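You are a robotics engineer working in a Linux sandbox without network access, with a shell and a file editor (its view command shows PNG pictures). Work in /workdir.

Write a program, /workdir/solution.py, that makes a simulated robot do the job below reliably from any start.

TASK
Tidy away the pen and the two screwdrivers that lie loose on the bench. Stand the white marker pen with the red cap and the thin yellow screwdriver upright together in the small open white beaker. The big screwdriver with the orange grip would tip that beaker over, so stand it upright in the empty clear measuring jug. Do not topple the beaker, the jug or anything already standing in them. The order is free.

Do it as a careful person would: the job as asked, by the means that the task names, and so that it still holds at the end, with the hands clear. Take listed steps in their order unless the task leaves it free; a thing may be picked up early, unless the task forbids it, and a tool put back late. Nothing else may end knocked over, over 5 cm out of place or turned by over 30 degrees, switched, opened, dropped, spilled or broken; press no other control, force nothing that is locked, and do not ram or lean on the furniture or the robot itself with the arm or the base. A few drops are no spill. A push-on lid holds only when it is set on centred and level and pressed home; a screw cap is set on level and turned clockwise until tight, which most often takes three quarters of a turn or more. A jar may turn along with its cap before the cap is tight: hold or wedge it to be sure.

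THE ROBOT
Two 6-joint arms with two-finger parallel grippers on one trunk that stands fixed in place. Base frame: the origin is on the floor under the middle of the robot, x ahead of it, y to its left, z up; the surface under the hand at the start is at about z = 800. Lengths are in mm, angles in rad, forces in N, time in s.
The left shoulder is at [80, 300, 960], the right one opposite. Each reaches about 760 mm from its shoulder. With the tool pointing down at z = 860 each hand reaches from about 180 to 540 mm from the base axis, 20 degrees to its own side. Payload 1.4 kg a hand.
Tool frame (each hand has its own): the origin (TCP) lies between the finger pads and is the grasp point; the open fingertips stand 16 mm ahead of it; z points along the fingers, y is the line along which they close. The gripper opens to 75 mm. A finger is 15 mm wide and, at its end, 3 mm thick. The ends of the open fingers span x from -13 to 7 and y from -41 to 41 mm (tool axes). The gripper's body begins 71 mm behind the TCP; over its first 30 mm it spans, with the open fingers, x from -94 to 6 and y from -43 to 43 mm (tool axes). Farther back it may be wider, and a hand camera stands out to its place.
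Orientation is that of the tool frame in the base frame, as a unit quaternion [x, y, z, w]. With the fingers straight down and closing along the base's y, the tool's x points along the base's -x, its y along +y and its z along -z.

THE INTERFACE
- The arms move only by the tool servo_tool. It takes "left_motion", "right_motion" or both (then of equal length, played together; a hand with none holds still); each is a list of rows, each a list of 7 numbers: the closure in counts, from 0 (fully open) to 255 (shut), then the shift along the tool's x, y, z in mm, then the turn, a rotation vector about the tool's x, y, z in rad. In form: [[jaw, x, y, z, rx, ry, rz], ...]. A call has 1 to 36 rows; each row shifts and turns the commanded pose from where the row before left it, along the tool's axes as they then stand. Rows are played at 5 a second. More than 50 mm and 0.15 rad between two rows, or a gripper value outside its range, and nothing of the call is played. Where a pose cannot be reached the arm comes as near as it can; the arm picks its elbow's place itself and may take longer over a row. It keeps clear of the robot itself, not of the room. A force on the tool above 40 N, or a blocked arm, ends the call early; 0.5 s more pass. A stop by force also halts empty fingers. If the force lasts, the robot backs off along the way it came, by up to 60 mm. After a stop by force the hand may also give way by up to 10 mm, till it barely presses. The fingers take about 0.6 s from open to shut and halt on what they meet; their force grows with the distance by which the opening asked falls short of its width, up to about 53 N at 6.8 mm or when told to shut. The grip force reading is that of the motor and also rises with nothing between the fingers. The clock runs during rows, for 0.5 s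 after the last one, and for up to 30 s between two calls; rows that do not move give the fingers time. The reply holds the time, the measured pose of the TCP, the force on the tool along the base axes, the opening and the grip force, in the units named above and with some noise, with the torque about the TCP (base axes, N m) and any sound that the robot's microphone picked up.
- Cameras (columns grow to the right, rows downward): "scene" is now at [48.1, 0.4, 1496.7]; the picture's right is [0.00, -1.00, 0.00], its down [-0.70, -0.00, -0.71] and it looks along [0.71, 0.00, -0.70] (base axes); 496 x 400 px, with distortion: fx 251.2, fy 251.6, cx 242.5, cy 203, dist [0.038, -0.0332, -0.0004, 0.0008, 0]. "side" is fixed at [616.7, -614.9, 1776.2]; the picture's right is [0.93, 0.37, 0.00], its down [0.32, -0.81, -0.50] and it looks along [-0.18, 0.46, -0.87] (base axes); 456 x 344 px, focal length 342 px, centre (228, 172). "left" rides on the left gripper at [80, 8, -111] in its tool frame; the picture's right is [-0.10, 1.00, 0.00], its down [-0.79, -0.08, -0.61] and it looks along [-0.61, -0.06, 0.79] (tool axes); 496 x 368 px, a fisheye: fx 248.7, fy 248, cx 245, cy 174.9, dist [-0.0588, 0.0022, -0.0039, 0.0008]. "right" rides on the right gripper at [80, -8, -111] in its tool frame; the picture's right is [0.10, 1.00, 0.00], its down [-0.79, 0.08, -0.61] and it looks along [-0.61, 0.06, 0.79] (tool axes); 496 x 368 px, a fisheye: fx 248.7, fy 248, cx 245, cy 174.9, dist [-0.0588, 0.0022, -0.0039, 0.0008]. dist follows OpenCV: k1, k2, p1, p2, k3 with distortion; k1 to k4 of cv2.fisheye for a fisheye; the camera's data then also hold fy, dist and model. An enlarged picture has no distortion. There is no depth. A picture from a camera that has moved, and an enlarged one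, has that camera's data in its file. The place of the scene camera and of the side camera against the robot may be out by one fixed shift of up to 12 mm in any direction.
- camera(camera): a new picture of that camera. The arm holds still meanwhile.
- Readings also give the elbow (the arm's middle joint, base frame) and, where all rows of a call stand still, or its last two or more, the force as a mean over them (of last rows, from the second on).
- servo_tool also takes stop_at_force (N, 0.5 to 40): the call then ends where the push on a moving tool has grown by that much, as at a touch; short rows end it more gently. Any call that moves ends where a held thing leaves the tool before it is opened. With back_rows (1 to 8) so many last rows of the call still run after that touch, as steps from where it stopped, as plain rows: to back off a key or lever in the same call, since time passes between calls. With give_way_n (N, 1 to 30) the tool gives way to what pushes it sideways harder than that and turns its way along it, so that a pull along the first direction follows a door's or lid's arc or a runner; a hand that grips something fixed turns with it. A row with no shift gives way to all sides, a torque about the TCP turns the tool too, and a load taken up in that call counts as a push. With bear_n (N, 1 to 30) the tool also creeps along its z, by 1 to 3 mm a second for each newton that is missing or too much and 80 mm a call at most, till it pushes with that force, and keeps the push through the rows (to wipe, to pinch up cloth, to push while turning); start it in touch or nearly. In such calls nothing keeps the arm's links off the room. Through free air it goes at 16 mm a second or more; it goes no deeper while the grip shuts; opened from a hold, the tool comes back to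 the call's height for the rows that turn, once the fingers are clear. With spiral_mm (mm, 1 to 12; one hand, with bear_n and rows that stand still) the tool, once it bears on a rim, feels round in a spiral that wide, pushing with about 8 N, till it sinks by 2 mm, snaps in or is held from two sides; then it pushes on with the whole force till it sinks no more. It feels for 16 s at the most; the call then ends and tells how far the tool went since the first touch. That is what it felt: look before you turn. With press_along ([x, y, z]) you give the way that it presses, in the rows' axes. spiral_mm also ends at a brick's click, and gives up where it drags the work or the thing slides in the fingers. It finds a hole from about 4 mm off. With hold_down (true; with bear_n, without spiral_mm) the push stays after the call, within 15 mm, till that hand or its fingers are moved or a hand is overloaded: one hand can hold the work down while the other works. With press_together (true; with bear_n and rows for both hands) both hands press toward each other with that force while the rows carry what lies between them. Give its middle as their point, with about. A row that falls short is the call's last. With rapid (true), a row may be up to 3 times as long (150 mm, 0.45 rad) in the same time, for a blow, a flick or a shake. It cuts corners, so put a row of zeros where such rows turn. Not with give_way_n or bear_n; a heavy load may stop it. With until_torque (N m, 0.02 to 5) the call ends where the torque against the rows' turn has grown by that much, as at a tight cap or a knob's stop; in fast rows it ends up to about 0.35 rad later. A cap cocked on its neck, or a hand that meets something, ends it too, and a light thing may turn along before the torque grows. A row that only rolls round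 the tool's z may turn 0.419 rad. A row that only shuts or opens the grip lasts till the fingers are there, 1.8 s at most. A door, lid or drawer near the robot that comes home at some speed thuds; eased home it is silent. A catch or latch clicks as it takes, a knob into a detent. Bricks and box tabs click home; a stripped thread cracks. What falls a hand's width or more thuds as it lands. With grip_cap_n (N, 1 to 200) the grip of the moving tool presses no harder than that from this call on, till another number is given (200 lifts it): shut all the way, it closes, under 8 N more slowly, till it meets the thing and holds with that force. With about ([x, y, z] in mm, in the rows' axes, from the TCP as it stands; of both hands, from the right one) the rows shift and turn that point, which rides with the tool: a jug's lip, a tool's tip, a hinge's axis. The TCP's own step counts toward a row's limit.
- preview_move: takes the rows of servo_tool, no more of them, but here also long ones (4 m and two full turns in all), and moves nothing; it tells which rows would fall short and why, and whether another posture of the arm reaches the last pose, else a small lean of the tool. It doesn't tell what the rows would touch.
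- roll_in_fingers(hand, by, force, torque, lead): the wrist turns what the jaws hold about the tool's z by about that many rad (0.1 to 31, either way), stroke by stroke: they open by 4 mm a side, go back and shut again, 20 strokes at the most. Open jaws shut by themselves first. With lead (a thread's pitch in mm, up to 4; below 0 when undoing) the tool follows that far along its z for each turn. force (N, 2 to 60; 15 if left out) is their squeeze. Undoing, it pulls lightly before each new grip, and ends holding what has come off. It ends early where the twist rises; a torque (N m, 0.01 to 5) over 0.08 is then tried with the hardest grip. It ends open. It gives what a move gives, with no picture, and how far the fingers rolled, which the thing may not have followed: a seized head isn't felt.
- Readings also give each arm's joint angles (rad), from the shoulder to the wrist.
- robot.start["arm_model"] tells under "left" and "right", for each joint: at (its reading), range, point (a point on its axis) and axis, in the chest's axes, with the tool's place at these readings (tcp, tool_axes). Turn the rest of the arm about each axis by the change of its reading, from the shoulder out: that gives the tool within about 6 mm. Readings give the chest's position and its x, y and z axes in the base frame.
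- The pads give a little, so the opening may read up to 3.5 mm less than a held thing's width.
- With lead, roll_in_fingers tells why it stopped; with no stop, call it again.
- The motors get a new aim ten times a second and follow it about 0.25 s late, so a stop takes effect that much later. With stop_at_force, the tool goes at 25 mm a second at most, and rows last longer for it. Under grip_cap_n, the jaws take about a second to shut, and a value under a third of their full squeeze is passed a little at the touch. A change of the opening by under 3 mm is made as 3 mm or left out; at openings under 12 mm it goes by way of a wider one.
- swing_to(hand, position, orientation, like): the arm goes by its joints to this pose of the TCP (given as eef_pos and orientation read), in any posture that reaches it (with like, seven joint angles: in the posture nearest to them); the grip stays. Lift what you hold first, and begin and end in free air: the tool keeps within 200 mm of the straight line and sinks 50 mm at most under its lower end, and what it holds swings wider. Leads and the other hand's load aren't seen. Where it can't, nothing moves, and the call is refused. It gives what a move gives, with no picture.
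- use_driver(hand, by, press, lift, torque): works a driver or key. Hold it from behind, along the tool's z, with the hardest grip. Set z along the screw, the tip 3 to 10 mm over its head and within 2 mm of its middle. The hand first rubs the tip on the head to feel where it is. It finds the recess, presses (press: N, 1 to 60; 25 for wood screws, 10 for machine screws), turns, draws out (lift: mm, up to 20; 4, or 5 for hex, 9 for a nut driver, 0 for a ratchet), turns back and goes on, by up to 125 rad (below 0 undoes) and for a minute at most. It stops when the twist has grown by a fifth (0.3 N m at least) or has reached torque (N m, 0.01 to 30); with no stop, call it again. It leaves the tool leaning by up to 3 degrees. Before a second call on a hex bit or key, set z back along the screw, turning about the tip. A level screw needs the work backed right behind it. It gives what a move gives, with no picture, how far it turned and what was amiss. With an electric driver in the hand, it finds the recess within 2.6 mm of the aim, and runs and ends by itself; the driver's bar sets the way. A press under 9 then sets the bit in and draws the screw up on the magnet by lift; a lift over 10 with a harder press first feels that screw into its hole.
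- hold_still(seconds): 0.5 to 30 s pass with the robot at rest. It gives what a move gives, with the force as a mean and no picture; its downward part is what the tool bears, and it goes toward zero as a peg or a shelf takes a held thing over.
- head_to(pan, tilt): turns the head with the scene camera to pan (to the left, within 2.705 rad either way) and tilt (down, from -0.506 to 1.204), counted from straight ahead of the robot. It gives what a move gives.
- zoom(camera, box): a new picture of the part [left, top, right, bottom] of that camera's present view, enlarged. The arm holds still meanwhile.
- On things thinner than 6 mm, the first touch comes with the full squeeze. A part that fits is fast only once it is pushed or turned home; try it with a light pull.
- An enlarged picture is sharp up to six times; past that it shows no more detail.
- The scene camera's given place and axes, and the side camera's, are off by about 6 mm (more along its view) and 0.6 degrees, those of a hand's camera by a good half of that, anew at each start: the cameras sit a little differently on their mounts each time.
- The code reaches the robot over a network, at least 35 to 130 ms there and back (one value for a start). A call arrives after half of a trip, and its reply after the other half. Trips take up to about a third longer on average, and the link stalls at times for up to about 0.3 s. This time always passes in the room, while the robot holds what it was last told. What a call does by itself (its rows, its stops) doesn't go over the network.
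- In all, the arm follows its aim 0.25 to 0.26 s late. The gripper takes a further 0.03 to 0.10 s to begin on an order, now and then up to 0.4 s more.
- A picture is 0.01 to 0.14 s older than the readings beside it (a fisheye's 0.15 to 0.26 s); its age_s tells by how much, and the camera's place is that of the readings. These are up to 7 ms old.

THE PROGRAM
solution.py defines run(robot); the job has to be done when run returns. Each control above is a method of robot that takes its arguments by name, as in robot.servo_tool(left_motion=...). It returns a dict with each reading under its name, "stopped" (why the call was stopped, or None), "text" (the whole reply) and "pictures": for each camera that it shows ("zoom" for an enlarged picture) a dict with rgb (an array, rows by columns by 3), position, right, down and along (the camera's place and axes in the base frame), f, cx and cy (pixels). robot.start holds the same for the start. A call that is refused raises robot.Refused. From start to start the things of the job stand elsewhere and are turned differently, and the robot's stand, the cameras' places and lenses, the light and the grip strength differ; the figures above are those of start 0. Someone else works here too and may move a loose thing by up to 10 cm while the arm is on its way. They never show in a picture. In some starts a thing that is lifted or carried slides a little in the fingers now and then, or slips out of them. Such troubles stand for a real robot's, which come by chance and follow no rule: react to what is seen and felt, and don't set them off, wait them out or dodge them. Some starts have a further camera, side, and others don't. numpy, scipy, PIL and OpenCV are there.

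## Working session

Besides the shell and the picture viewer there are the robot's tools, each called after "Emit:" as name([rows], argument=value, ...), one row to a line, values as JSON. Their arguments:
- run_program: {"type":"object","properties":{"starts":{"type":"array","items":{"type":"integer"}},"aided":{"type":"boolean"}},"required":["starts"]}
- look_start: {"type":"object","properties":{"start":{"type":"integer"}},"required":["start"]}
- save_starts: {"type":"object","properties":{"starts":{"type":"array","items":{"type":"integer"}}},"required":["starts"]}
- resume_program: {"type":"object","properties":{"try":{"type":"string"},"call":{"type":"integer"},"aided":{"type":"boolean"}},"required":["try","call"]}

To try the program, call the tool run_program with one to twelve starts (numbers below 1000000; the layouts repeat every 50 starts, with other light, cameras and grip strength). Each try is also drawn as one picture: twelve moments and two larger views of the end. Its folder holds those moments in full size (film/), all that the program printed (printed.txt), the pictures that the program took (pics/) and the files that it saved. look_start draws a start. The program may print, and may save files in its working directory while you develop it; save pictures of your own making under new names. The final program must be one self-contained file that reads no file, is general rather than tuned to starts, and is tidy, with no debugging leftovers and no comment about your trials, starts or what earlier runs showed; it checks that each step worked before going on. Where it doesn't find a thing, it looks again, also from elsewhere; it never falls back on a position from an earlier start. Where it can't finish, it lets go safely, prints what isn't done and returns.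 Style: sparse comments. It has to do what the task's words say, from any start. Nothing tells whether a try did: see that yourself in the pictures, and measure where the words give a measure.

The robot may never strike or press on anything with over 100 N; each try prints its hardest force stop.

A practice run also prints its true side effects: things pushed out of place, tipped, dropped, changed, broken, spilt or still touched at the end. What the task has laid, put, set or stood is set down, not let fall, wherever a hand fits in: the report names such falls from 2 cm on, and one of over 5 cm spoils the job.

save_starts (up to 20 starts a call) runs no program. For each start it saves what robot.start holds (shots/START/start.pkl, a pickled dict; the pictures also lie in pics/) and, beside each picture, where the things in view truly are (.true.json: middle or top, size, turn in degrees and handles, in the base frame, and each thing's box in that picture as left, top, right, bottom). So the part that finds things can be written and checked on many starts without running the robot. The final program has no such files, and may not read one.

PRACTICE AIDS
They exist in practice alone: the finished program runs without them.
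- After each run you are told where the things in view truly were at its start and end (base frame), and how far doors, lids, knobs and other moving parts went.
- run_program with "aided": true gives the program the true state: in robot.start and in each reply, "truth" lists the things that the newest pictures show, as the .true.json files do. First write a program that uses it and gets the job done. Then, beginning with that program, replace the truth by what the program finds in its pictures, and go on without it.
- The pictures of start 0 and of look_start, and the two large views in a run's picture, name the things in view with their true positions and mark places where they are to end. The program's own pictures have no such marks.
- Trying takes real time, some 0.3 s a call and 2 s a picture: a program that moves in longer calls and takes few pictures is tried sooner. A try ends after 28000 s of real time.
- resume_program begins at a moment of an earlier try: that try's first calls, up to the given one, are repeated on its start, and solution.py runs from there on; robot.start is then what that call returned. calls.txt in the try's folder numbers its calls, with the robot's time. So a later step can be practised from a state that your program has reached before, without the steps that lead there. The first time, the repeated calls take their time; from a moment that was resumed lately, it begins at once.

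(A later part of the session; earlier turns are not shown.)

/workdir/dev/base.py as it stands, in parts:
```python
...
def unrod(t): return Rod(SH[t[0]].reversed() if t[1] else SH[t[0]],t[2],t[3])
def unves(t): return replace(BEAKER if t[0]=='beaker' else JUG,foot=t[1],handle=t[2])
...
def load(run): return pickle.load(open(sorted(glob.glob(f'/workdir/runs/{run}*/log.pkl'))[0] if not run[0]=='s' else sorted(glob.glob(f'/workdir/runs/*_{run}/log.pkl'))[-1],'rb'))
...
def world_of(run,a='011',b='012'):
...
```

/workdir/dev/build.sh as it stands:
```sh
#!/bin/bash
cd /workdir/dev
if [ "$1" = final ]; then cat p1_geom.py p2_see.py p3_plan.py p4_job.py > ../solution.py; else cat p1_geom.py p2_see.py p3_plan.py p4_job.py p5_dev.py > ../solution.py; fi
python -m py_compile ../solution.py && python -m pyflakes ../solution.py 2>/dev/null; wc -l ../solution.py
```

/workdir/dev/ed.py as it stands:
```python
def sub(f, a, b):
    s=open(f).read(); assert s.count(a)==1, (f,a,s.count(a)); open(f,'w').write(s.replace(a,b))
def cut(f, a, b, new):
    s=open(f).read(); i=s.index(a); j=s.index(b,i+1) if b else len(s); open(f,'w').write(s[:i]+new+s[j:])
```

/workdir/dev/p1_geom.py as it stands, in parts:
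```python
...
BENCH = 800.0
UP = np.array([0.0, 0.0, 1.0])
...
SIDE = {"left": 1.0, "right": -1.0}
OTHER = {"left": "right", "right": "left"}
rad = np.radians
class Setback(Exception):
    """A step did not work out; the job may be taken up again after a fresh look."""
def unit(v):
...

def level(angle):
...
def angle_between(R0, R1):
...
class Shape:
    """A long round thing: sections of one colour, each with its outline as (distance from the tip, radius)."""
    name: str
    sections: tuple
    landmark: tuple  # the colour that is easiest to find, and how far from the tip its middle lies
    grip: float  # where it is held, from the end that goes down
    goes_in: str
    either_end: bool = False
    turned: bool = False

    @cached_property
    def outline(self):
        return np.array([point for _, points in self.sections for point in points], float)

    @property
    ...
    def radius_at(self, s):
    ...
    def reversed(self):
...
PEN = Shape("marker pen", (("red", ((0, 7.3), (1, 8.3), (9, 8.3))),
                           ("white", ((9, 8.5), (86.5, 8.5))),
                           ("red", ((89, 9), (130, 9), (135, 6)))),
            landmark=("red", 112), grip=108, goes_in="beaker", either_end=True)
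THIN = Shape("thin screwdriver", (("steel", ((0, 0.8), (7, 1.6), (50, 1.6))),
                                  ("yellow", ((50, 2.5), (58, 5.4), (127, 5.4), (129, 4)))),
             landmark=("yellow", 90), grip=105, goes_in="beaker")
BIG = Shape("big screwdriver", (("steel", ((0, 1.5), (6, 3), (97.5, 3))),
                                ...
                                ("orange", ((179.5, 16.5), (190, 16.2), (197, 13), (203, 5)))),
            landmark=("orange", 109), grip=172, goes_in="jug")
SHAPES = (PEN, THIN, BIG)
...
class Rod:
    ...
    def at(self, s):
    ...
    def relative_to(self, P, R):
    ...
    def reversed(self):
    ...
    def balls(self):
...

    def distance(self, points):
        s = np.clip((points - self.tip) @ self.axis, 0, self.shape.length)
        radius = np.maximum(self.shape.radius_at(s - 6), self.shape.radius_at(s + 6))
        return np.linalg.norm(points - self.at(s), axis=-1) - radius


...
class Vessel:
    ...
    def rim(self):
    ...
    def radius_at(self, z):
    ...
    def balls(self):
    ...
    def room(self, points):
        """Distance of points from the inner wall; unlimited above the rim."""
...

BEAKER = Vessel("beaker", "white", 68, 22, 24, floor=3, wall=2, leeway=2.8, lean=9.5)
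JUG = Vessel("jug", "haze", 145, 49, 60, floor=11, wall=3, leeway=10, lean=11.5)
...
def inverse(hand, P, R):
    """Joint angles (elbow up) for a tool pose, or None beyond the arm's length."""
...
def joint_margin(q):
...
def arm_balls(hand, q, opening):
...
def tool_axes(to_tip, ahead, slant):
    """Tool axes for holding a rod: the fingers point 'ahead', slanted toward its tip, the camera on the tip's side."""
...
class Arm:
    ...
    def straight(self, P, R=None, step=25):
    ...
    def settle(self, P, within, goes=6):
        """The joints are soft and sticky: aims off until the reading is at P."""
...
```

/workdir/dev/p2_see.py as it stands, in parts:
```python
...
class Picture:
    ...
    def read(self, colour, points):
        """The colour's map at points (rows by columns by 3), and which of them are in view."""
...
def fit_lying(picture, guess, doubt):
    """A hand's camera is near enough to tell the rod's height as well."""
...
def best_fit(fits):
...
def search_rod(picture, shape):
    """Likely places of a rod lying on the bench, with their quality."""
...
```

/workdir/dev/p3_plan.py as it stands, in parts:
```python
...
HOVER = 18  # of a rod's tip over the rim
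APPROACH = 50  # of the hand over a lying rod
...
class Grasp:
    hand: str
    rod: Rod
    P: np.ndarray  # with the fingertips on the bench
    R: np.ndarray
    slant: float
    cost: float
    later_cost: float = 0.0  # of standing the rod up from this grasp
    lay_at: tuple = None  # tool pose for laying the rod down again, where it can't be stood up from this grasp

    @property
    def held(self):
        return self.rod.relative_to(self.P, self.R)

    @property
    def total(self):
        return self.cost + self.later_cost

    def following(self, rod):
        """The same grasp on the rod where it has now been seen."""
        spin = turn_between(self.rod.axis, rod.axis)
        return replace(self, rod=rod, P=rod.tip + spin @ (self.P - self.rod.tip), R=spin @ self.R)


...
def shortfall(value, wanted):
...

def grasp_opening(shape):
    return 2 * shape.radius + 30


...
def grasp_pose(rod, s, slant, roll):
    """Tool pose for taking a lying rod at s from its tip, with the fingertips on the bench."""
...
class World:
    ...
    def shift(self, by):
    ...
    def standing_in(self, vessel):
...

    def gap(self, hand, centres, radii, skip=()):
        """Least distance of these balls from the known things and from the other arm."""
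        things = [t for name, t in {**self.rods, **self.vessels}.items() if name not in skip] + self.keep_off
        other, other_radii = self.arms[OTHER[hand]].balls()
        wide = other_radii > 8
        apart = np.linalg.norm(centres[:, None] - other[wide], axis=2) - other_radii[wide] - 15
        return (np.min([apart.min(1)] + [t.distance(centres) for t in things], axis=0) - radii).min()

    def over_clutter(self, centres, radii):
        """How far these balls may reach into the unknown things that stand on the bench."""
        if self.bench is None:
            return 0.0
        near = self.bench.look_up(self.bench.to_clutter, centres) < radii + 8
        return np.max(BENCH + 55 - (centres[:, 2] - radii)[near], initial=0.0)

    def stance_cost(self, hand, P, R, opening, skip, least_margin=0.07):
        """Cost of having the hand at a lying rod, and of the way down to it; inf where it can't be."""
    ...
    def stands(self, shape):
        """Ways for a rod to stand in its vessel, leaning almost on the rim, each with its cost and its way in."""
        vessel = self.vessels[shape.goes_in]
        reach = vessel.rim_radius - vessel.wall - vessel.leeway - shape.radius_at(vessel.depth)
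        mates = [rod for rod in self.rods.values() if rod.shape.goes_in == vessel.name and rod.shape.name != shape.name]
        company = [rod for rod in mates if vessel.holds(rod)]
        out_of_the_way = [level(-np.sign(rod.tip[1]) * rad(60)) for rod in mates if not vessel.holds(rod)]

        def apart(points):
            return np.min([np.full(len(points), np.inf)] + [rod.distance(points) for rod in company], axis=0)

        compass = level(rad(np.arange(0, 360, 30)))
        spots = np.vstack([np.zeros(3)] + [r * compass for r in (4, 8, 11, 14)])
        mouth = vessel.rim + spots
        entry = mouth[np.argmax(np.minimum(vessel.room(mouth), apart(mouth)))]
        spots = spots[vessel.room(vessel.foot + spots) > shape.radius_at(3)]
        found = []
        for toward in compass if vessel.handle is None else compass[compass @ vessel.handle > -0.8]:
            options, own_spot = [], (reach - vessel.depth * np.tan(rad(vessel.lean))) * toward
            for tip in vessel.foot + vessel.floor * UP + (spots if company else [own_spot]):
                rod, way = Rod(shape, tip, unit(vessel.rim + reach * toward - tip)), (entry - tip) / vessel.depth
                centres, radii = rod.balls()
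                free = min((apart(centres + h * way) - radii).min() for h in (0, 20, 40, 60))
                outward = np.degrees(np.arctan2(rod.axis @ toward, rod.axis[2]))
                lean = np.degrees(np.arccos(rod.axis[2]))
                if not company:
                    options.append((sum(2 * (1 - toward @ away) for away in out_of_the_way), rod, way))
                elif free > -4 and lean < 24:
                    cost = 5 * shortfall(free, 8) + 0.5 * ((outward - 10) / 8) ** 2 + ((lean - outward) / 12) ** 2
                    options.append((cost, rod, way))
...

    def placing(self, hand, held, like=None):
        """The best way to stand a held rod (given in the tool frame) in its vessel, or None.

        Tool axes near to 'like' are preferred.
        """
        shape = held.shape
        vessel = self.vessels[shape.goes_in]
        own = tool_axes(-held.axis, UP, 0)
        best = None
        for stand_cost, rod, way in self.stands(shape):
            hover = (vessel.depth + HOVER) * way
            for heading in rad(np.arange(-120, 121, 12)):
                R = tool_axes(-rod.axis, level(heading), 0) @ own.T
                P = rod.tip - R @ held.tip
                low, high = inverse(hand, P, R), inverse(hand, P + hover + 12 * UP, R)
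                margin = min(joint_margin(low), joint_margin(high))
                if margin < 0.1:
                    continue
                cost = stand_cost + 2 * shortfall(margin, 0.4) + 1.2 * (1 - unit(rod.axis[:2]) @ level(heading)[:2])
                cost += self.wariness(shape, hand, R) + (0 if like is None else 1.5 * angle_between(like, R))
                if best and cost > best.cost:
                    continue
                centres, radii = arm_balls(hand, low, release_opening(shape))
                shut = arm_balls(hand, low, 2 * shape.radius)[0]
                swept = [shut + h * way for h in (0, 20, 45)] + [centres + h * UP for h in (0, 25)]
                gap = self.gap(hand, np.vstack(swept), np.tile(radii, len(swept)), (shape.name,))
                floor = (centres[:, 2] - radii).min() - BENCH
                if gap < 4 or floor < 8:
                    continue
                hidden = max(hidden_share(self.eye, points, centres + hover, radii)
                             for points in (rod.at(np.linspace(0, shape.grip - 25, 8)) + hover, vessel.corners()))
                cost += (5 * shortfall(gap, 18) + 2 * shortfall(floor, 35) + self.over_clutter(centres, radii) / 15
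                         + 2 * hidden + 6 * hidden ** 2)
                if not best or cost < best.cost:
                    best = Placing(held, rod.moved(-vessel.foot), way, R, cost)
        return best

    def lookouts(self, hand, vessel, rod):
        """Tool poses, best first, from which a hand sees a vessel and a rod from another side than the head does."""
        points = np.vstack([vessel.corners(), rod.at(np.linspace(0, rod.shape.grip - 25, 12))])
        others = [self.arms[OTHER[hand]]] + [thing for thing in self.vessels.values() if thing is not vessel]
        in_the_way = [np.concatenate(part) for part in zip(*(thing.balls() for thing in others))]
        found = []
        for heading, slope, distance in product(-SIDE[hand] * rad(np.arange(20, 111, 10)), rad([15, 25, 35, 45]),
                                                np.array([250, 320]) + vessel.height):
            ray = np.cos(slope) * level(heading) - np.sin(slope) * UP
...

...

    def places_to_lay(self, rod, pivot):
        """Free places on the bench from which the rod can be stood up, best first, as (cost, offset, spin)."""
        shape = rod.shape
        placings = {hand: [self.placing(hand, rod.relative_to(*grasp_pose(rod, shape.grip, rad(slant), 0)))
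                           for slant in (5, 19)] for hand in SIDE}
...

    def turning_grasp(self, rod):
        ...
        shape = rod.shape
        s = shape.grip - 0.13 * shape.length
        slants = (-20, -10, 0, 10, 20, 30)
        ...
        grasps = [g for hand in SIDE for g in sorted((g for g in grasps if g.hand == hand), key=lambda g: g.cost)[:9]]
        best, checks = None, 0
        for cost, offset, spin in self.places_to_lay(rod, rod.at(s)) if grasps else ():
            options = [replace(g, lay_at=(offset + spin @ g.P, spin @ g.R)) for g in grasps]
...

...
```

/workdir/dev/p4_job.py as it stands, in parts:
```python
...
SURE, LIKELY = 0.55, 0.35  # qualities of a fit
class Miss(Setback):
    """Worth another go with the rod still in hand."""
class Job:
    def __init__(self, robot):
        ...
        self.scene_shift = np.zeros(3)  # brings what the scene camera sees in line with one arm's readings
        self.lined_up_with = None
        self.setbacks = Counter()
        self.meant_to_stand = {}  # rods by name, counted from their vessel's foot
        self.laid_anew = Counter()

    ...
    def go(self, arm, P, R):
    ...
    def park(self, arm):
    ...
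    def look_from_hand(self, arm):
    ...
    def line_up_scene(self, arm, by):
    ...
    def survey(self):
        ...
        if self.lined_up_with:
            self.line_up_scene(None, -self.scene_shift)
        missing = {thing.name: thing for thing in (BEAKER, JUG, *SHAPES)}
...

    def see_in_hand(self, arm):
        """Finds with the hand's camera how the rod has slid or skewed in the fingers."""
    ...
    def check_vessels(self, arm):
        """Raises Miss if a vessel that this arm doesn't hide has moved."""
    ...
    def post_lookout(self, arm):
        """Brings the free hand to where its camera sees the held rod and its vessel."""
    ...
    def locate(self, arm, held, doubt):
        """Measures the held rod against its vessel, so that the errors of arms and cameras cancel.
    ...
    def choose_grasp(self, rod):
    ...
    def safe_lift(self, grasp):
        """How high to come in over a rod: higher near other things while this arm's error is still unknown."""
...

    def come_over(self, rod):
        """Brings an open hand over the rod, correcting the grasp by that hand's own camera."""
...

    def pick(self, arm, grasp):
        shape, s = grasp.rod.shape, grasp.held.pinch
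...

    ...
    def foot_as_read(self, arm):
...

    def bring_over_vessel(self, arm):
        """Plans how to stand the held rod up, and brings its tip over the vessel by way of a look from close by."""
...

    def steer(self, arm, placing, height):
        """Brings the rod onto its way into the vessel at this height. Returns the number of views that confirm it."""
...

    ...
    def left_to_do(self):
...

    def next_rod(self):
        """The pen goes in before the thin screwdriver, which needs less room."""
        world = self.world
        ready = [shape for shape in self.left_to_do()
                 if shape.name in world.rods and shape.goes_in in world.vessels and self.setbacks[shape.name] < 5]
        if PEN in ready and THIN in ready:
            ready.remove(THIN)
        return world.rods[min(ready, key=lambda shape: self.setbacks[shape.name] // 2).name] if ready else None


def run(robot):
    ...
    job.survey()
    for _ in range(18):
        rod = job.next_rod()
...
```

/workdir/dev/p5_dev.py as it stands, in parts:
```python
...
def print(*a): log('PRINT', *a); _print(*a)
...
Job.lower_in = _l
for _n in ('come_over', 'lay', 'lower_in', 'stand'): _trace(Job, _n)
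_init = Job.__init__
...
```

View /workdir/dev/m1.png

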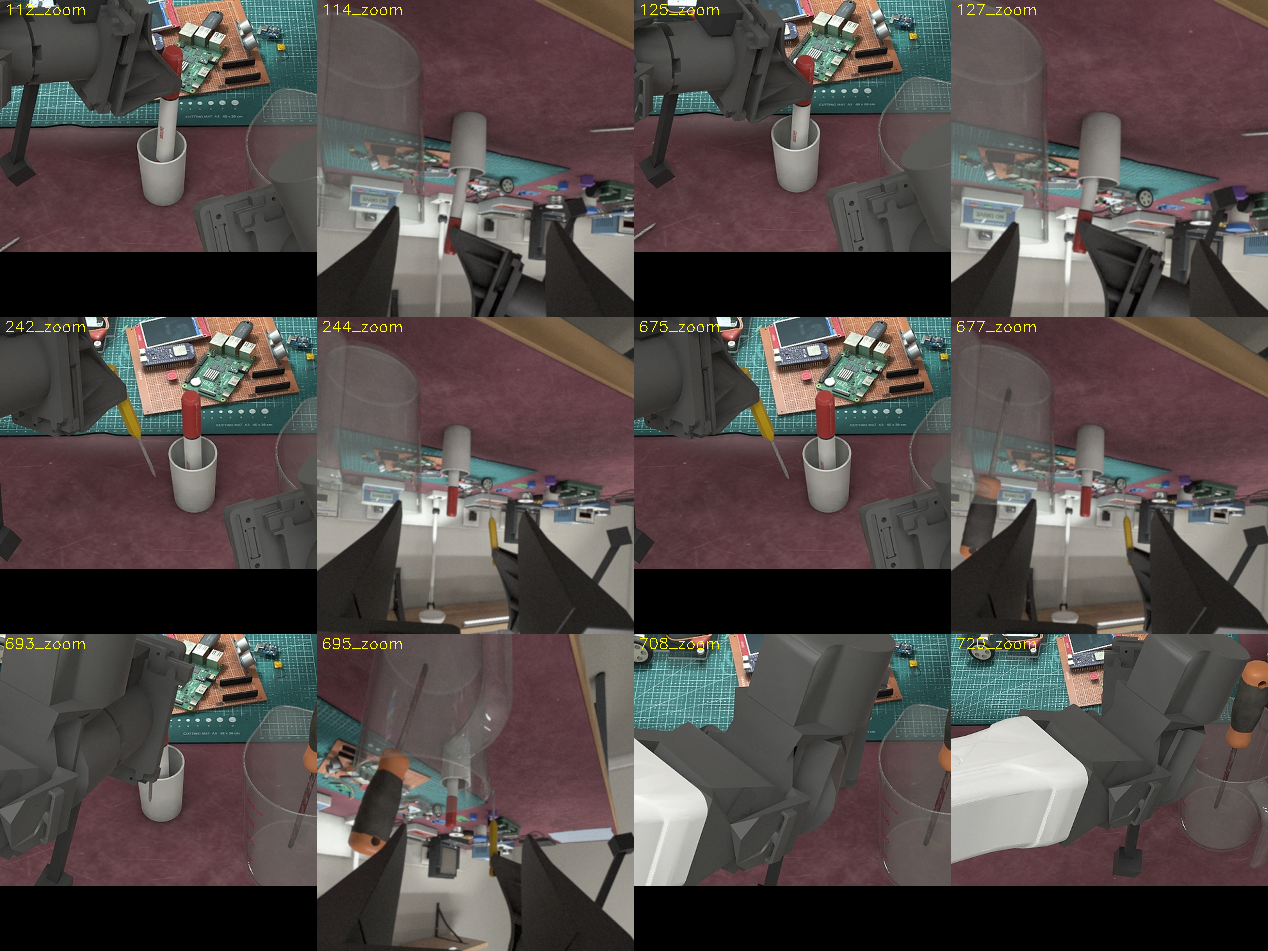

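```bash
cd /workdir/dev; cat > t29.py <<'E'
exec(open('base.py').read())
w=world_of('022_start36'); w.shift(np.r_[(586,15)-w.vessels['beaker'].foot[:2],0]); v=w.vessels['beaker']; thin=w.rods[THIN.name]
for off in ((5,-1),(0,0),(-5,0),(0,5),(0,-5),(-3,3)):
    w.rods[PEN.name]=Rod(PEN,v.foot+(*off,3),UP)
    st=w.stands(THIN); print(off,'stands',len(st),[f'{c:.1f}@{np.degrees(np.arctan2(r.axis[1],r.axis[0])):.0f}/{np.degrees(np.arccos(r.axis[2])):.0f}' for c,r,_ in st][:8])
    for sl in (5,12,19,26):
        held=thin.relative_to(*grasp_pose(thin,105,rad(sl),0)); p=w.placing('left',held)
        best=(-99,)
        own=tool_axes(-held.axis,UP,0)
        for c,rod,way in st:
            for h in range(-120,121,12):
                R=tool_axes(-rod.axis,level(rad(h)),0)@own.T; P=rod.tip-R@held.tip; low,high=inverse('left',P,R),inverse('left',P+83*way+12*UP,R)
                m=min(joint_margin(low),joint_margin(high))
                if m<0.1: continue
                ce,ra=arm_balls('left',low,32); sh=arm_balls('left',low,10.8)[0]
                gs=[w.gap('left',sh+k*way,ra,(THIN.name,)) for k in (0,20,45)]; go=[w.gap('left',ce+k*UP,ra,(THIN.name,)) for k in (0,25)]
                best=max(best,(round(min(gs),1),round(min(go),1),h,np.round(gs,1).tolist(),round(m,2),round(c,1)))
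        print('   ',sl,'none' if p is None else f'{p.cost:.1f}',best)
E
python t29.py; cat t25.py | head -30
```

```text
(5, -1) stands 8 ['1.2@-128/6', '1.3@101/11', '1.7@-101/11', '1.9@90/7', '3.5@-81/15', '3.6@60/7', '6.8@25/10', '7.4@-74/12']
    5 none (np.float64(8.7), np.float64(13.5), -36, [8.7, 10.9, 15.6], np.float64(0.21), np.float64(1.3))
    12 7.9 (np.float64(8.7), np.float64(13.4), -36, [8.7, 11.2, 16.8], np.float64(0.44), np.float64(1.3))
    19 5.9 (np.float64(8.6), np.float64(13.3), -36, [8.6, 11.0, 18.0], np.float64(0.69), np.float64(1.3))
    26 5.6 (np.float64(8.4), np.float64(13.2), -36, [8.4, 10.9, 19.3], np.float64(0.94), np.float64(1.3))
(0, 0) stands 9 ['5.8@150/2', '5.8@120/2', '5.8@90/2', '6.1@11/11', '6.1@-131/11', '7.3@-111/15', '7.3@-9/15', '10.9@-30/20']
    5 none (np.float64(3.4), np.float64(-3.7), -24, [3.4, 3.4, 5.9], np.float64(0.8), np.float64(10.9))
    12 none (np.float64(4.3), np.float64(-2.6), -24, [4.3, 4.3, 6.8], np.float64(1.04), np.float64(10.9))
    19 none (np.float64(5.1), np.float64(-3.3), -24, [5.1, 5.1, 6.4], np.float64(0.91), np.float64(10.9))
    26 none (np.float64(5.8), np.float64(-3.9), -24, [5.8, 5.8, 6.3], np.float64(0.68), np.float64(10.9))
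(-5, 0) stands 8 ['1.2@-52/6', '1.5@82/6', '1.5@-79/11', '2.4@90/7', '2.9@-99/15', '4.6@120/7', '6.4@-111/16', '8.3@155/10']
    5 none (np.float64(2.1), np.float64(-8.5), -72, [2.1, 3.3, 7.3], np.float64(0.47), np.float64(1.5))
    12 none (np.float64(2.2), np.float64(-8.0), -72, [2.2, 3.5, 7.4], np.float64(0.49), np.float64(1.5))
    19 none (np.float64(1.8), np.float64(-7.1), -60, [1.8, 3.6, 7.8], np.float64(0.75), np.float64(2.4))
    26 none (np.float64(1.7), np.float64(-7.2), -60, [1.7, 3.5, 8.3], np.float64(0.79), np.float64(2.4))
(0, 5) stands 8 ['1.3@-41/11', '1.5@-172/6', '1.9@-21/15', '2.4@180/7', '4.6@128/6', '4.7@-4/18', '8.1@101/11', '9.9@15/22']
    5 none (np.float64(3.2), np.float64(-4.8), -84, [3.2, 3.2, 4.5], np.float64(0.25), np.float64(9.9))
    12 none (np.float64(4.1), np.float64(-3.5), -84, [4.1, 4.1, 5.9], np.float64(0.13), np.float64(9.9))
    19 none (np.float64(2.2), np.float64(9.6), -36, [2.2, 2.5, 5.3], np.float64(0.69), np.float64(8.1))
    26 none (np.float64(2.1), np.float64(9.5), -36, [2.1, 2.3, 6.5], np.float64(0.94), np.float64(8.1))
(0, -5) stands 8 ['1.3@139/11', '1.5@8/6', '1.9@159/15', '2.4@-0/7', '4.6@-52/6', '4.7@176/18', '8.1@-79/11', '9.9@-165/22']
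    5 none (np.float64(9.9), np.float64(14.1), -60, [9.9, 10.1, 11.3], np.float64(0.12), np.float64(1.9))
    12 8.4 (np.float64(11.2), np.float64(14.9), -36, [11.4, 11.2, 11.6], np.float64(0.16), np.float64(4.7))
    19 5.9 (np.float64(12.3), np.float64(16.5), 0, [12.3, 12.3, 12.3], np.float64(0.27), np.float64(9.9))
    26 5.6 (np.float64(12.9), np.float64(17.5), 0, [12.9, 12.9, 13.6], np.float64(0.55), np.float64(9.9))
(-3, 3) stands 8 ['1.7@22/6', '1.7@-112/6', '2.3@52/6', '2.4@-139/11', '3.8@60/7', '4.4@-150/14', '6.9@95/10', '8.6@-171/16']
    5 none (np.float64(3.4), np.float64(-6.4), 0, [3.5, 3.4, 5.3], np.float64(0.34), np.float64(2.4))
    12 none (np.float64(3.8), np.float64(-6.5), -24, [3.8, 4.2, 5.6], np.float64(0.47), np.float64(4.4))
    19 none (np.float64(4.0), np.float64(5.5), 0, [5.3, 4.1, 4.0], np.float64(0.51), np.float64(8.6))
    26 none (np.float64(4.3), np.float64(-3.2), 0, [4.3, 4.5, 5.8], np.float64(0.8), np.float64(4.4))
exec(open('/workdir/dev/base.py').read())
ws=[]
for run in ('018_start11','019_start18','019_start24','019_start22','019_start29'):
    L=load(run); w=world_from([e for e in L if e['tag']=='map'][0]); ws.append(w)
for t,upright in ((4,0),(1,0),(-2,0),(-5,0),(-9,0),(1,1),(5,1),(10,1)):
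  for d in (-60,-90,-20):
    out=f'tip {t:3} upright {upright} dir {d}'
    for w in ws:
        b=w.vessels['beaker']; tw=level(rad(d)); tip=b.foot+3*UP+t*tw
        pen=w.rods[PEN.name]=Rod(PEN,tip,UP if upright else unit(b.rim+13.3*tw-tip))
        th=w.rods[THIN.name]; p=w.placing('left',th.relative_to(*grasp_pose(th,THIN.grip,rad(19),0)))
        if p:
            P,R=p.pose(b.foot,0); q=inverse('left',P,R); g=[w.gap('left',*arm_balls('left',q,o),(THIN.name,)) for o in (11,32)]
            c,r=p.rod.moved(b.foot).balls()
            out+=f' | {p.cost:4.1f} g {min(g):2.0f} f {(pen.distance(c)-r).min():.0f} ln {np.degrees(np.arccos(p.rod.axis[2])):2.0f}'
        else: out+=' | none'
    print(out)
```

```bash
cd /workdir/dev; python t25.py 2>&1 | head -16; cat t21.py | head -20; python - <<'E'
# lean of the pen at release in logged runs vs. where it ended
exec(open('/workdir/dev/base.py').read())
import os
for d in sorted(glob.glob('/workdir/runs/02[0]_*'))+sorted(glob.glob('/workdir/runs/019_*')):
    L=pickle.load(open(d+'/log.pkl','rb'))
    loc=[i for i,e in enumerate(L) if e['tag']=='locate' and e['fit'][0]=='marker pen']
    if not loc: continue
    e=L[loc[-1]]; nxt=[x for x in L[loc[-1]:] if x['tag']=='map'][0]
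    def rel(e):
        T=e['truth']; return np.array(T['marker pen']['centre'])-T['concentrate beaker']['centre'], T['marker pen']['tilt']
    r=unrod(e['fit']); v=unves(e['vessels']['beaker'])
    print(os.path.basename(d).ljust(12),'held: mid',rel(e)[0],'tilt',rel(e)[1],'est lean %.1f'%np.degrees(np.arccos(r.axis[2])),'turned',int(e['fit'][1]),' after: mid',rel(nxt)[0],'tilt',rel(nxt)[1])
E
```

```text
tip   4 upright 0 dir -60 |  2.0 g 12 f 8 ln 12 |  2.1 g 15 f 8 ln 12 |  2.1 g 15 f 8 ln 12 |  2.1 g 15 f 8 ln 12 |  2.1 g 15 f 8 ln 12
tip   4 upright 0 dir -90 |  2.1 g 11 f 7 ln 12 |  2.2 g 13 f 8 ln 12 |  2.1 g 13 f 8 ln 12 |  2.2 g 13 f 8 ln 12 |  2.3 g 14 f 7 ln 12
tip   4 upright 0 dir -20 |  2.1 g 12 f 7 ln 17 |  2.5 g 12 f 7 ln 17 |  2.4 g 12 f 7 ln 17 |  2.1 g 16 f 8 ln 12 |  2.1 g 12 f 7 ln 17
tip   1 upright 0 dir -60 |  2.2 g 13 f 5 ln 12 |  2.5 g 17 f 5 ln 12 |  2.5 g 17 f 5 ln 12 |  2.5 g 17 f 5 ln 12 |  2.5 g 17 f 5 ln 12
tip   1 upright 0 dir -90 |  3.1 g 10 f 6 ln  6 |  2.5 g 15 f 5 ln 12 |  2.5 g 15 f 5 ln 12 |  2.5 g 15 f 5 ln 12 |  2.7 g 12 f 5 ln 12
tip   1 upright 0 dir -20 |  2.6 g 18 f 5 ln 12 |  3.0 g 12 f 5 ln 12 |  3.0 g 12 f 5 ln 12 |  2.6 g 18 f 5 ln 12 |  2.4 g 15 f 5 ln 12
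tip  -2 upright 0 dir -60 |  3.4 g 14 f 4 ln  0 |  3.5 g 15 f 4 ln  0 |  3.4 g 17 f 4 ln  0 |  3.1 g 16 f 4 ln  0 |  3.0 g 17 f 4 ln  0
tip  -2 upright 0 dir -90 |  2.9 g 16 f 4 ln  0 |  3.5 g 17 f 4 ln  0 |  3.4 g 16 f 4 ln  0 |  3.0 g 17 f 4 ln  0 |  2.9 g 16 f 4 ln  0
tip  -2 upright 0 dir -20 |  3.9 g 13 f 3 ln  6 |  4.5 g 13 f 3 ln  6 |  4.4 g 13 f 3 ln  6 |  3.9 g 13 f 3 ln  6 |  3.9 g 13 f 3 ln  6
tip  -5 upright 0 dir -60 |  4.5 g 16 f 3 ln  0 |  4.6 g 17 f 3 ln  0 |  4.5 g 17 f 3 ln  0 |  4.2 g 17 f 3 ln  0 |  4.1 g 18 f 3 ln  0
tip  -5 upright 0 dir -90 |  4.0 g 17 f 3 ln  0 |  4.6 g 18 f 3 ln  0 |  4.5 g 17 f 3 ln  0 |  4.1 g 18 f 3 ln  0 |  4.0 g 17 f 3 ln  0
tip  -5 upright 0 dir -20 |  4.2 g 15 f 3 ln  0 |  5.0 g 12 f 3 ln  0 |  5.0 g 12 f 3 ln  0 |  4.4 g 12 f 3 ln  0 |  4.2 g 15 f 3 ln  0
tip  -9 upright 0 dir -60 |  6.1 g 18 f 2 ln  0 |  6.3 g 19 f 2 ln  0 |  6.2 g 19 f 2 ln  0 |  5.9 g 20 f 2 ln  0 |  5.9 g 20 f 2 ln  0
tip  -9 upright 0 dir -90 |  5.7 g 19 f 2 ln  0 |  6.4 g 20 f 2 ln  0 |  6.2 g 19 f 2 ln  0 |  5.8 g 20 f 2 ln  0 |  5.7 g 19 f 2 ln  0
tip  -9 upright 0 dir -20 |  5.4 g 17 f 3 ln  0 |  6.1 g 14 f 3 ln  0 |  6.1 g 14 f 3 ln  0 |  5.5 g 14 f 3 ln  0 |  5.4 g 17 f 3 ln  0
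tip   1 upright 1 dir -60 | 18.4 g  5 f -0 ln 11 | 18.7 g  5 f -0 ln 11 | 18.4 g  5 f -0 ln 11 | 18.4 g  5 f -0 ln 11 | 18.4 g  5 f -0 ln 11
exec(open('/workdir/dev/base.py').read())
L=load(sys.argv[1]); last=None
for i,e in enumerate(L):
    T=e['truth']; 
    if 'concentrate beaker' not in T: continue
    s=[(n[:4],[round(c) for c in T[n]['centre']],round(T[n].get('tilt',0))) for n in sys.argv[2].split(',') if n in T]
    if s!=last: print(i,e['t'],e['tag'],s)
    last=s
020_start10  held: mid [ 7. -9. 38.] tilt 82 est lean 7.5 turned 0  after: mid [-14.  -2.  36.] tilt 88
020_start12  held: mid [ 7. -9. 38.] tilt 83 est lean 8.4 turned 1  after: mid [  8. -11.  38.] tilt 82
020_start14  held: mid [  5. -10.  38.] tilt 81 est lean 9.2 turned 0  after: mid [  5. -11.  38.] tilt 80
020_start15  held: mid [ 7. -7. 39.] tilt 81 est lean 9.6 turned 0  after: mid [10. -7. 38.] tilt 78
020_start18  held: mid [ 5. -8. 38.] tilt 86 est lean 8.8 turned 0  after: mid [  3. -11.  38.] tilt 83
020_start23  held: mid [  6. -10.  38.] tilt 84 est lean 7.9 turned 0  after: mid [  5. -12.  38.] tilt 83
020_start24  held: mid [ 6. -9. 38.] tilt 86 est lean 8.9 turned 0  after: mid [  6. -10.  38.] tilt 86
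020_start28  held: mid [ 9. -8. 39.] tilt 81 est lean 9.2 turned 0  after: mid [-11.  -8.  36.] tilt 75
020_start3   held: mid [ 8. -9. 38.] tilt 83 est lean 10.8 turned 1  after: mid [-11.  -2.  37.] tilt 95
020_start74  held: mid [ 7. -8. 38.] tilt 83 est lean 8.9 turned 0  after: mid [-13.  -5.  37.] tilt 81
019_start17  held: mid [ 3. -8. 38.] tilt 84 est lean 6.0 turned 0  after: mid [  4. -12.  38.] tilt 81
019_start18  held: mid [ 5. -8. 38.] tilt 87 est lean 4.7 turned 1  after: mid [ 4. -3. 37.] tilt 90
019_start19  held: mid [ 1. -9. 38.] tilt 88 est lean 5.1 turned 0  after: mid [ 4. -3. 37.] tilt 90
019_start20  held: mid [ 9. -3. 38.] tilt 86 est lean 5.5 turned 0  after: mid [ 4.  0. 37.] tilt 90
019_start22  held: mid [ 6. -8. 38.] tilt 85 est lean 4.9 turned 0  after: mid [ 6. -3. 37.] tilt 90
019_start23  held: mid [ 9. -4. 38.] tilt 88 est lean 3.7 turned 0  after: mid [ 8. -1. 37.] tilt 90
019_start24  held: mid [ 2. 10. 38.] tilt 85 est lean 4.7 turned 0  after: mid [ 7.  6. 37.] tilt 90
019_start25  held: mid [ 7. -7. 38.] tilt 85 est lean 4.7 turned 0  after: mid [ 7. -1. 37.] tilt 90
019_start26  held: mid [ 2. -9. 38.] tilt 89 est lean 4.0 turned 1  after: mid [ 0. -7. 37.] tilt 90
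019_start27  held: mid [  0. -10.  38.] tilt 85 est lean 5.0 turned 0  after: mid [ 4. -4. 37.] tilt 90
019_start28  held: mid [ 7. -5. 41.] tilt 86 est lean 5.0 turned 0  after: mid [ 3. -2. 37.] tilt 90
019_start29  held: mid [ 8. -7. 38.] tilt 86 est lean 5.1 turned 1  after: mid [ 7. -2. 37.] tilt 90
```

```bash
cd /workdir/dev; python - <<'E'
from ed import *
# shapes: places to carry by
sub('p1_geom.py','''    grip: float  # where it is held, from the end that goes down
''','''    grip: float  # where it is held for standing it up, from the end that goes down
    carry: tuple  # where it may be held for laying it elsewhere, best first
''')
sub('p1_geom.py','grip=108, goes_in','grip=108, carry=(90, 62, 35), goes_in')
sub('p1_geom.py','grip=105, goes_in','grip=105, carry=(88, 68, 115), goes_in')
sub('p1_geom.py','grip=172, goes_in','grip=172, carry=(146, 172), goes_in')
sub('p1_geom.py','leeway=2.8, lean=9.5)','leeway=2.8, lean=10.5)')
sub('p1_geom.py','''    def distance(self, points):
        out = np.hypot''','''    def play(self, rod):
        """How far a rod that stands in here can give way before it leans on the rim."""
        return max(self.room(rod.at(np.array([self.depth])))[0] - rod.shape.radius_at(self.depth), 0)

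    def distance(self, points):
        out = np.hypot''')
# placing with give
sub('p3_plan.py','''        own = tool_axes(-held.axis, UP, 0)
''','''        own = tool_axes(-held.axis, UP, 0)
        give = {rod.shape.name: vessel.play(rod) for rod in self.standing_in(vessel)}
''')
sub('p3_plan.py','''                swept = [shut + h * way for h in (0, 20, 45)] + [centres + h * UP for h in (0, 25)]
                gap = self.gap(hand, np.vstack(swept), np.tile(radii, len(swept)), (shape.name,))
                floor = (centres[:, 2] - radii).min() - BENCH
                if gap < 4 or floor < 8:
                    continue
''','''                way_in = np.vstack([shut + h * way for h in (0, 20, 45)]), np.tile(radii, 3)
                way_out = np.vstack([centres + h * UP for h in (0, 25)]), np.tile(radii, 2)
                gap = min(self.gap(hand, *way_in, (shape.name,)), self.gap(hand, *way_out, (shape.name,), give))
                floor = (centres[:, 2] - radii).min() - BENCH
                if gap < 2 or floor < 8:
                    continue
''')
sub('p3_plan.py','''cost += (5 * shortfall(gap, 18) + 2 * shortfall(floor, 35) + self.over_clutter(centres, radii) / 15
                         + 2 * hidden + 6 * hidden ** 2)''','''cost += (5 * shortfall(gap, 18) + 12 * shortfall(gap, 6) + 2 * shortfall(floor, 35)
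                         + self.over_clutter(centres, radii) / 15 + 2 * hidden + 6 * hidden ** 2)''')
cut('p3_plan.py','''    def gap(self, hand''','''    def over_clutter''','''    def gap(self, hand, centres, radii, skip=(), give=None):
        """Least distance of these balls from the other arm and from the known things, which may give way so far."""
        other, other_radii = self.arms[OTHER[hand]].balls()
        wide = other_radii > 8
        gaps = [(np.linalg.norm(centres[:, None] - other[wide], axis=2) - other_radii[wide] - 15).min(1)]
        gaps += [space.distance(centres) for space in self.keep_off]
        gaps += [thing.distance(centres) + (give or {}).get(name, 0)
                 for name, thing in {**self.rods, **self.vessels}.items() if name not in skip]
        return (np.min(gaps, axis=0) - radii).min()

''')
cut('p3_plan.py','''        s = shape.grip - 0.13''','''        best, checks = None, 0''','''        slants = (-30, -20, -10, 0, 10, 20, 30)
        grasps = [replace(g, cost=g.cost + 2 * g.slant ** 2 + 0.4 * rank) for rank, s in enumerate(shape.carry)
                  for g in self.grasps(rod, s, slants) + self.grasps(rod.reversed(), shape.length - s, slants)]
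        grasps = [g for hand in SIDE for g in sorted((g for g in grasps if g.hand == hand), key=lambda g: g.cost)[:12]]
''')
sub('p3_plan.py','self.places_to_lay(rod, rod.at(s)) if grasps','self.places_to_lay(rod) if grasps')
sub('p3_plan.py','''    def places_to_lay(self, rod, pivot):''','''    def places_to_lay(self, rod):''')
sub('p3_plan.py','''        shape = rod.shape
        placings = {''','''        shape, pivot = rod.shape, rod.at(rod.shape.carry[0])
        placings = {''')
# scene camera's offset is kept
sub('p4_job.py','''        self.lined_up_with = None
        self.setbacks''','''        self.lined_up_with = None
        self.shifts_found = []
        self.last_surprise = np.zeros(3)
        self.setbacks''')
sub('p4_job.py','''self.line_up_scene(None, -self.scene_shift)''','''self.line_up_scene(None, np.mean(self.shifts_found or [np.zeros(3)], axis=0) - self.scene_shift)''')
cut('p4_job.py','''    def come_over(self, rod):''','''    def pick(self''','''    def see_below(self, arm, rod, s):
        """Finds a lying rod with the hand's camera. A big offset counts as the cameras' error only if it recurs."""
        picture = self.look_from_hand(arm).whole
        near, quality = best_fit(fit_lying(picture, rod, doubt) for doubt in (13, 25))
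        anywhere, its_quality = best_fit(search_rod(picture, rod.shape))
        seen, quality = (anywhere, its_quality) if its_quality > quality + 0.15 else (near, quality)
        if quality > LIKELY and seen.axis @ rod.axis > np.cos(rad(15)):
            offset = (seen.at(s) - rod.at(s)) * (1, 1, 0)
            if np.linalg.norm(offset) < 30 or np.linalg.norm(offset - self.last_surprise) < 20:
                return seen, quality
            self.last_surprise = offset
        raise Setback(f"the {rod.shape.name} is not where it was")

    def come_over(self, rod):
        """Brings an open hand over the rod, correcting the grasp by that hand's own camera."""
        world, name, opening = self.world, rod.shape.name, grasp_opening(rod.shape)
        grasp = self.choose_grasp(rod)
        for _ in range(7):
            arm, lift, s = self.arms[grasp.hand], self.safe_lift(grasp), grasp.held.pinch
            self.park(self.arms[OTHER[grasp.hand]])
            arm.opening = opening
            self.go(arm, grasp.P + lift * UP, grasp.R)
            arm.settle(grasp.P + lift * UP, 2.5)
            seen, quality = self.see_below(arm, grasp.rod, s)
            error, askew = seen.at(s) - grasp.rod.at(s), np.arccos(min(seen.axis @ grasp.rod.axis, 1))
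            self.line_up_scene(arm, error)
            world.rods[name] = seen.reversed() if seen.shape.turned else seen
            grasp = grasp.following(seen)
            if world.stance_cost(arm.hand, grasp.P, grasp.R, opening, (name,), 0.03) > grasp.cost + 2:
                grasp = self.choose_grasp(world.rods[name])
            elif quality > SURE and lift == APPROACH and np.linalg.norm(error) < 6 and askew < rad(4):
                self.shifts_found.append(self.scene_shift.copy())
                arm.straight(arm.aim[0] + error, grasp.R)
                self.check_vessels(arm)
                return grasp
        raise Setback(f"the hand doesn't come to rest over the {name}")

''')
cut('p4_job.py','''    def next_rod(self):''','''        return world.rods[min(ready''','''    def next_rod(self):
        """The thin screwdriver waits for the pen, which needs more room and weighs the beaker down."""
        world, left = self.world, self.left_to_do()
        ready = [shape for shape in left if shape.name in world.rods and shape.goes_in in world.vessels
                 and self.setbacks[shape.name] < 6 and not (shape is THIN and PEN in left)]
''')
sub('p4_job.py','for _ in range(18):','for _ in range(20):')
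E
./build.sh final; awk 'length>120' ../solution.py; python t28.py | grep direct; python t29.py | cut -c1-60 | sed 's/np.float64//g'
```

```text
1574 ../solution.py
(5, -1) stands 8 ['1.2@-128/6', '1.3@101/11', '1.7@-101/11',
    5 15.5 ((8.7), (13.5), -36, [8.7, 10
    12 7.9 ((8.7), (13.4), -36, [8.7, 11
    19 5.9 ((8.6), (13.3), -36, [8.6, 11
    26 5.6 ((8.4), (13.2), -36, [8.4, 10
(0, 0) stands 9 ['5.8@150/2', '5.8@120/2', '5.8@90/2', '6.1@
    5 16.6 ((3.4), (-3.7), -24, [3.4, 3.
    12 13.9 ((4.3), (-2.6), -24, [4.3, 4
    19 21.5 ((5.1), (-3.3), -24, [5.1, 5
    26 20.7 ((5.8), (-3.9), -24, [5.8, 5
(-5, 0) stands 8 ['1.2@-52/6', '1.5@82/6', '1.5@-79/11', '2.
    5 none ((2.1), (-8.5), -72, [2.1, 3.
    12 none ((2.2), (-8.0), -72, [2.2, 3
    19 none ((1.8), (-7.1), -60, [1.8, 3
    26 none ((1.7), (-7.2), -60, [1.7, 3
(0, 5) stands 8 ['1.3@-41/11', '1.5@-172/6', '1.9@-21/15', '
    5 none ((3.2), (-4.8), -84, [3.2, 3.
    12 17.2 ((4.1), (-3.5), -84, [4.1, 4
    19 20.8 ((2.2), (9.6), -36, [2.2, 2.
    26 20.2 ((2.1), (9.5), -36, [2.1, 2.
(0, -5) stands 8 ['1.3@139/11', '1.5@8/6', '1.9@159/15', '2.
    5 11.6 ((9.9), (14.1), -60, [9.9, 10
    12 7.8 ((11.2), (14.9), -36, [11.4, 
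    19 5.9 ((12.3), (16.5), 0, [12.3, 12
    26 5.6 ((12.9), (17.5), 0, [12.9, 12
(-3, 3) stands 8 ['1.7@22/6', '1.7@-112/6', '2.3@52/6', '2.4
    5 none ((3.4), (-6.4), 0, [3.5, 3.4,
    12 none ((3.8), (-6.5), -24, [3.8, 4
    19 19.9 ((4.0), (5.5), 0, [5.3, 4.1,
    26 18.5 ((4.3), (-3.2), 0, [4.3, 4.5Traceback (most recent call last):
  File "/workdir/dev/t28.py", line 7, in <module>
    print('direct',w.direct_grasp(r) is not None,'turning',w.turning_grasp(r) is not None, 'places',len(w.places_to_lay(r,r.at(90))))
                                                                                                        ~~~~~~~~~~~~~~~^^^^^^^^^^^^
TypeError: World.places_to_lay() takes 2 positional arguments but 3 were given
```

```bash
cd /workdir/dev; python - <<'E'
from ed import *
cut('p1_geom.py','''    def play(self, rod):''','''    def distance(self, points):
        out = np.hypot''','''    def leaning(self, shape, tip, toward, leeway=0.0):
        """A rod that stands on this tip and leans on the rim, or so far short of it."""
        reach = self.rim_radius - self.wall - leeway - shape.radius_at(self.depth)
        return Rod(shape, tip, unit(self.rim + reach * toward - tip))

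''')
old=open('bak3/p3_plan.py').read()
g=old[old.index('    def gap(self, hand'):old.index('    def over_clutter')]
cut('p3_plan.py','''    def gap(self, hand''','''    def over_clutter''',g)
pl=old[old.index('    def placing(self'):old.index('    def lookouts')]
pl=pl.replace('''    def placing(self, hand, held, like=None):
        """The best way to stand a held rod (given in the tool frame) in its vessel, or None.

        Tool axes near to 'like' are preferred.
        """
''','''    def placing(self, hand, held, like=None):
        """The best way to stand a held rod (given in the tool frame) in its vessel, or None.

        Tool axes near to 'like' are preferred. A rod that is badly in the way is to be tipped aside first.
        """
        vessel = self.vessels[held.shape.goes_in]
        best = self.placing_as_it_is(hand, held, like)
        for rod in self.standing_in(vessel) if not best or best.cost > 7 else ():
            after, push = copy(self), far_side(SIDE[hand])
            after.rods = {**self.rods, rod.shape.name: vessel.leaning(rod.shape, rod.tip, push)}
            other = after.placing_as_it_is(hand, held, like)
            if other and (not best or other.cost + 4 < best.cost):
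                best = replace(other, cost=other.cost + 4, push=push)
        return best

    def placing_as_it_is(self, hand, held, like):
''')
cut('p3_plan.py','    def placing(self','    def lookouts',pl)
sub('p3_plan.py','''    R: np.ndarray
    cost: float

    def pose(''','''    R: np.ndarray
    cost: float
    push: np.ndarray = None  # the way in which the rod that is there already has to be tipped first

    def pose(''')
sub('p3_plan.py','''def grasp_opening(shape):''','''def far_side(y):
    """The side of a vessel that is out of the way of a hand that comes from this y."""
    return level(-np.sign(y) * rad(60))


def grasp_opening(shape):''')
sub('p3_plan.py','[level(-np.sign(rod.tip[1]) * rad(60)) for rod in mates','[far_side(rod.tip[1]) for rod in mates')
sub('p3_plan.py','''                rod, way = Rod(shape, tip, unit(vessel.rim + reach * toward - tip)), (entry - tip) / vessel.depth
''','''                rod, way = vessel.leaning(shape, tip, toward, vessel.leeway), (entry - tip) / vessel.depth
''')
sub('p1_geom.py','''    def leaning(self, shape, tip, toward, leeway=0.0):
        """A rod that stands on this tip and leans on the rim, or so far short of it."""
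        reach = self.rim_radius - self.wall - leeway - shape.radius_at(self.depth)
        return Rod(shape, tip, unit(self.rim + reach * toward - tip))
''','''    def reach(self, shape):
        """How far from the middle a rod's axis passes the rim when the rod all but leans on it."""
        return self.rim_radius - self.wall - self.leeway - shape.radius_at(self.depth)

    def leaning(self, shape, tip, toward):
        return Rod(shape, tip, unit(self.rim + self.reach(shape) * toward - tip))
''')
sub('p3_plan.py','vessel.leaning(shape, tip, toward, vessel.leeway)','vessel.leaning(shape, tip, toward)')
sub('p3_plan.py','''        reach = vessel.rim_radius - vessel.wall - vessel.leeway - shape.radius_at(vessel.depth)
''','')
sub('p3_plan.py','own_spot = [], (reach - vessel.depth','own_spot = [], (vessel.reach(shape) - vessel.depth')
cut('p4_job.py','''    def bring_over_vessel(self, arm):''','''    def steer(''','''    def tip_aside(self, arm, held, push, height):
        """Pushes the rod that stands in the way over to the rim, with the held rod's tip at this height."""
        vessel = self.world.vessels[held.shape.goes_in]
        touch = self.world.standing_in(vessel)[0].at(height)
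        end = touch + (6 - (touch - vessel.foot) @ push) * push + arm.droop * UP
        for back in (35, 0, 45):
            P = end - back * push - arm.R @ held.tip
            arm.shift(P - arm.P, 10)
            arm.settle(P, 2)

    def bring_over_vessel(self, arm):
        """Plans how to stand the held rod up, and brings its tip over the vessel by way of a look from close by."""
        shape = arm.held.shape
        hover = self.world.vessels[shape.goes_in].depth + HOVER + 10
        seen, arm.droop = None, 4.0
        with suppress(Miss):
            self.check_vessels(arm)
        for _ in range(6):
            placing = self.world.placing(arm.hand, seen or arm.held, arm.R if seen else None)
            if placing is None:
                raise Setback(f"no way to stand the {shape.name} up from this grasp")
            P, R = placing.pose(self.foot_as_read(arm), hover)
            if not seen or angle_between(arm.R, R) > rad(20):
                stand_off = P - 45 * unit(R[:, 2] * (1, 1, 0))
                self.go(arm, stand_off if joint_margin(inverse(arm.hand, stand_off, R)) > 0.05 else P, R)
            elif placing.push is not None:
                self.tip_aside(arm, seen, placing.push, hover)
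            else:
                self.go(arm, P, R)
                return placing
            if not seen:
                self.post_lookout(arm)
            self.see_in_hand(arm)
            seen, _ = self.locate(arm, arm.held, 15)
        raise Miss(f"the {shape.name} is not seen well at the {shape.goes_in}")

''')
sub('t28.py','w.places_to_lay(r,r.at(90))','w.places_to_lay(r)')
sub('t29.py',"f'{p.cost:.1f}',best)","f'{p.cost:.1f} {p.push is not None}')")
sub('p5_dev.py',"for _n in ('come_over', 'lay',","for _n in ('come_over', 'tip_aside', 'lay',")
E
./build.sh final; awk 'length>120' ../solution.py; python t28.py | grep direct; python t29.py | cut -c1-24 | tr '\n' ' '
```

```text
1602 ../solution.py
direct False turning True places 149
direct False turning True places 152
(5, -1) stands 8 ['1.2@-     5 8.0 True     12 6.4 True     19 5.9 False     26 5.6 False (0, 0) stands 9 ['5.8@15     5 8.4 True     12 7.4 True     19 7.0 True     26 7.0 True (-5, 0) stands 8 ['1.2@-     5 7.4 True     12 6.3 True     19 6.2 True     26 6.4 True (0, 5) stands 8 ['1.3@-4     5 8.9 True     12 7.6 True     19 7.5 True     26 7.3 True (0, -5) stands 8 ['1.3@1     5 8.2 True     12 6.7 True     19 5.9 False     26 5.6 False (-3, 3) stands 8 ['1.7@2     5 8.3 True     12 7.1 True     19 7.0 True     26 7.4 True 
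```

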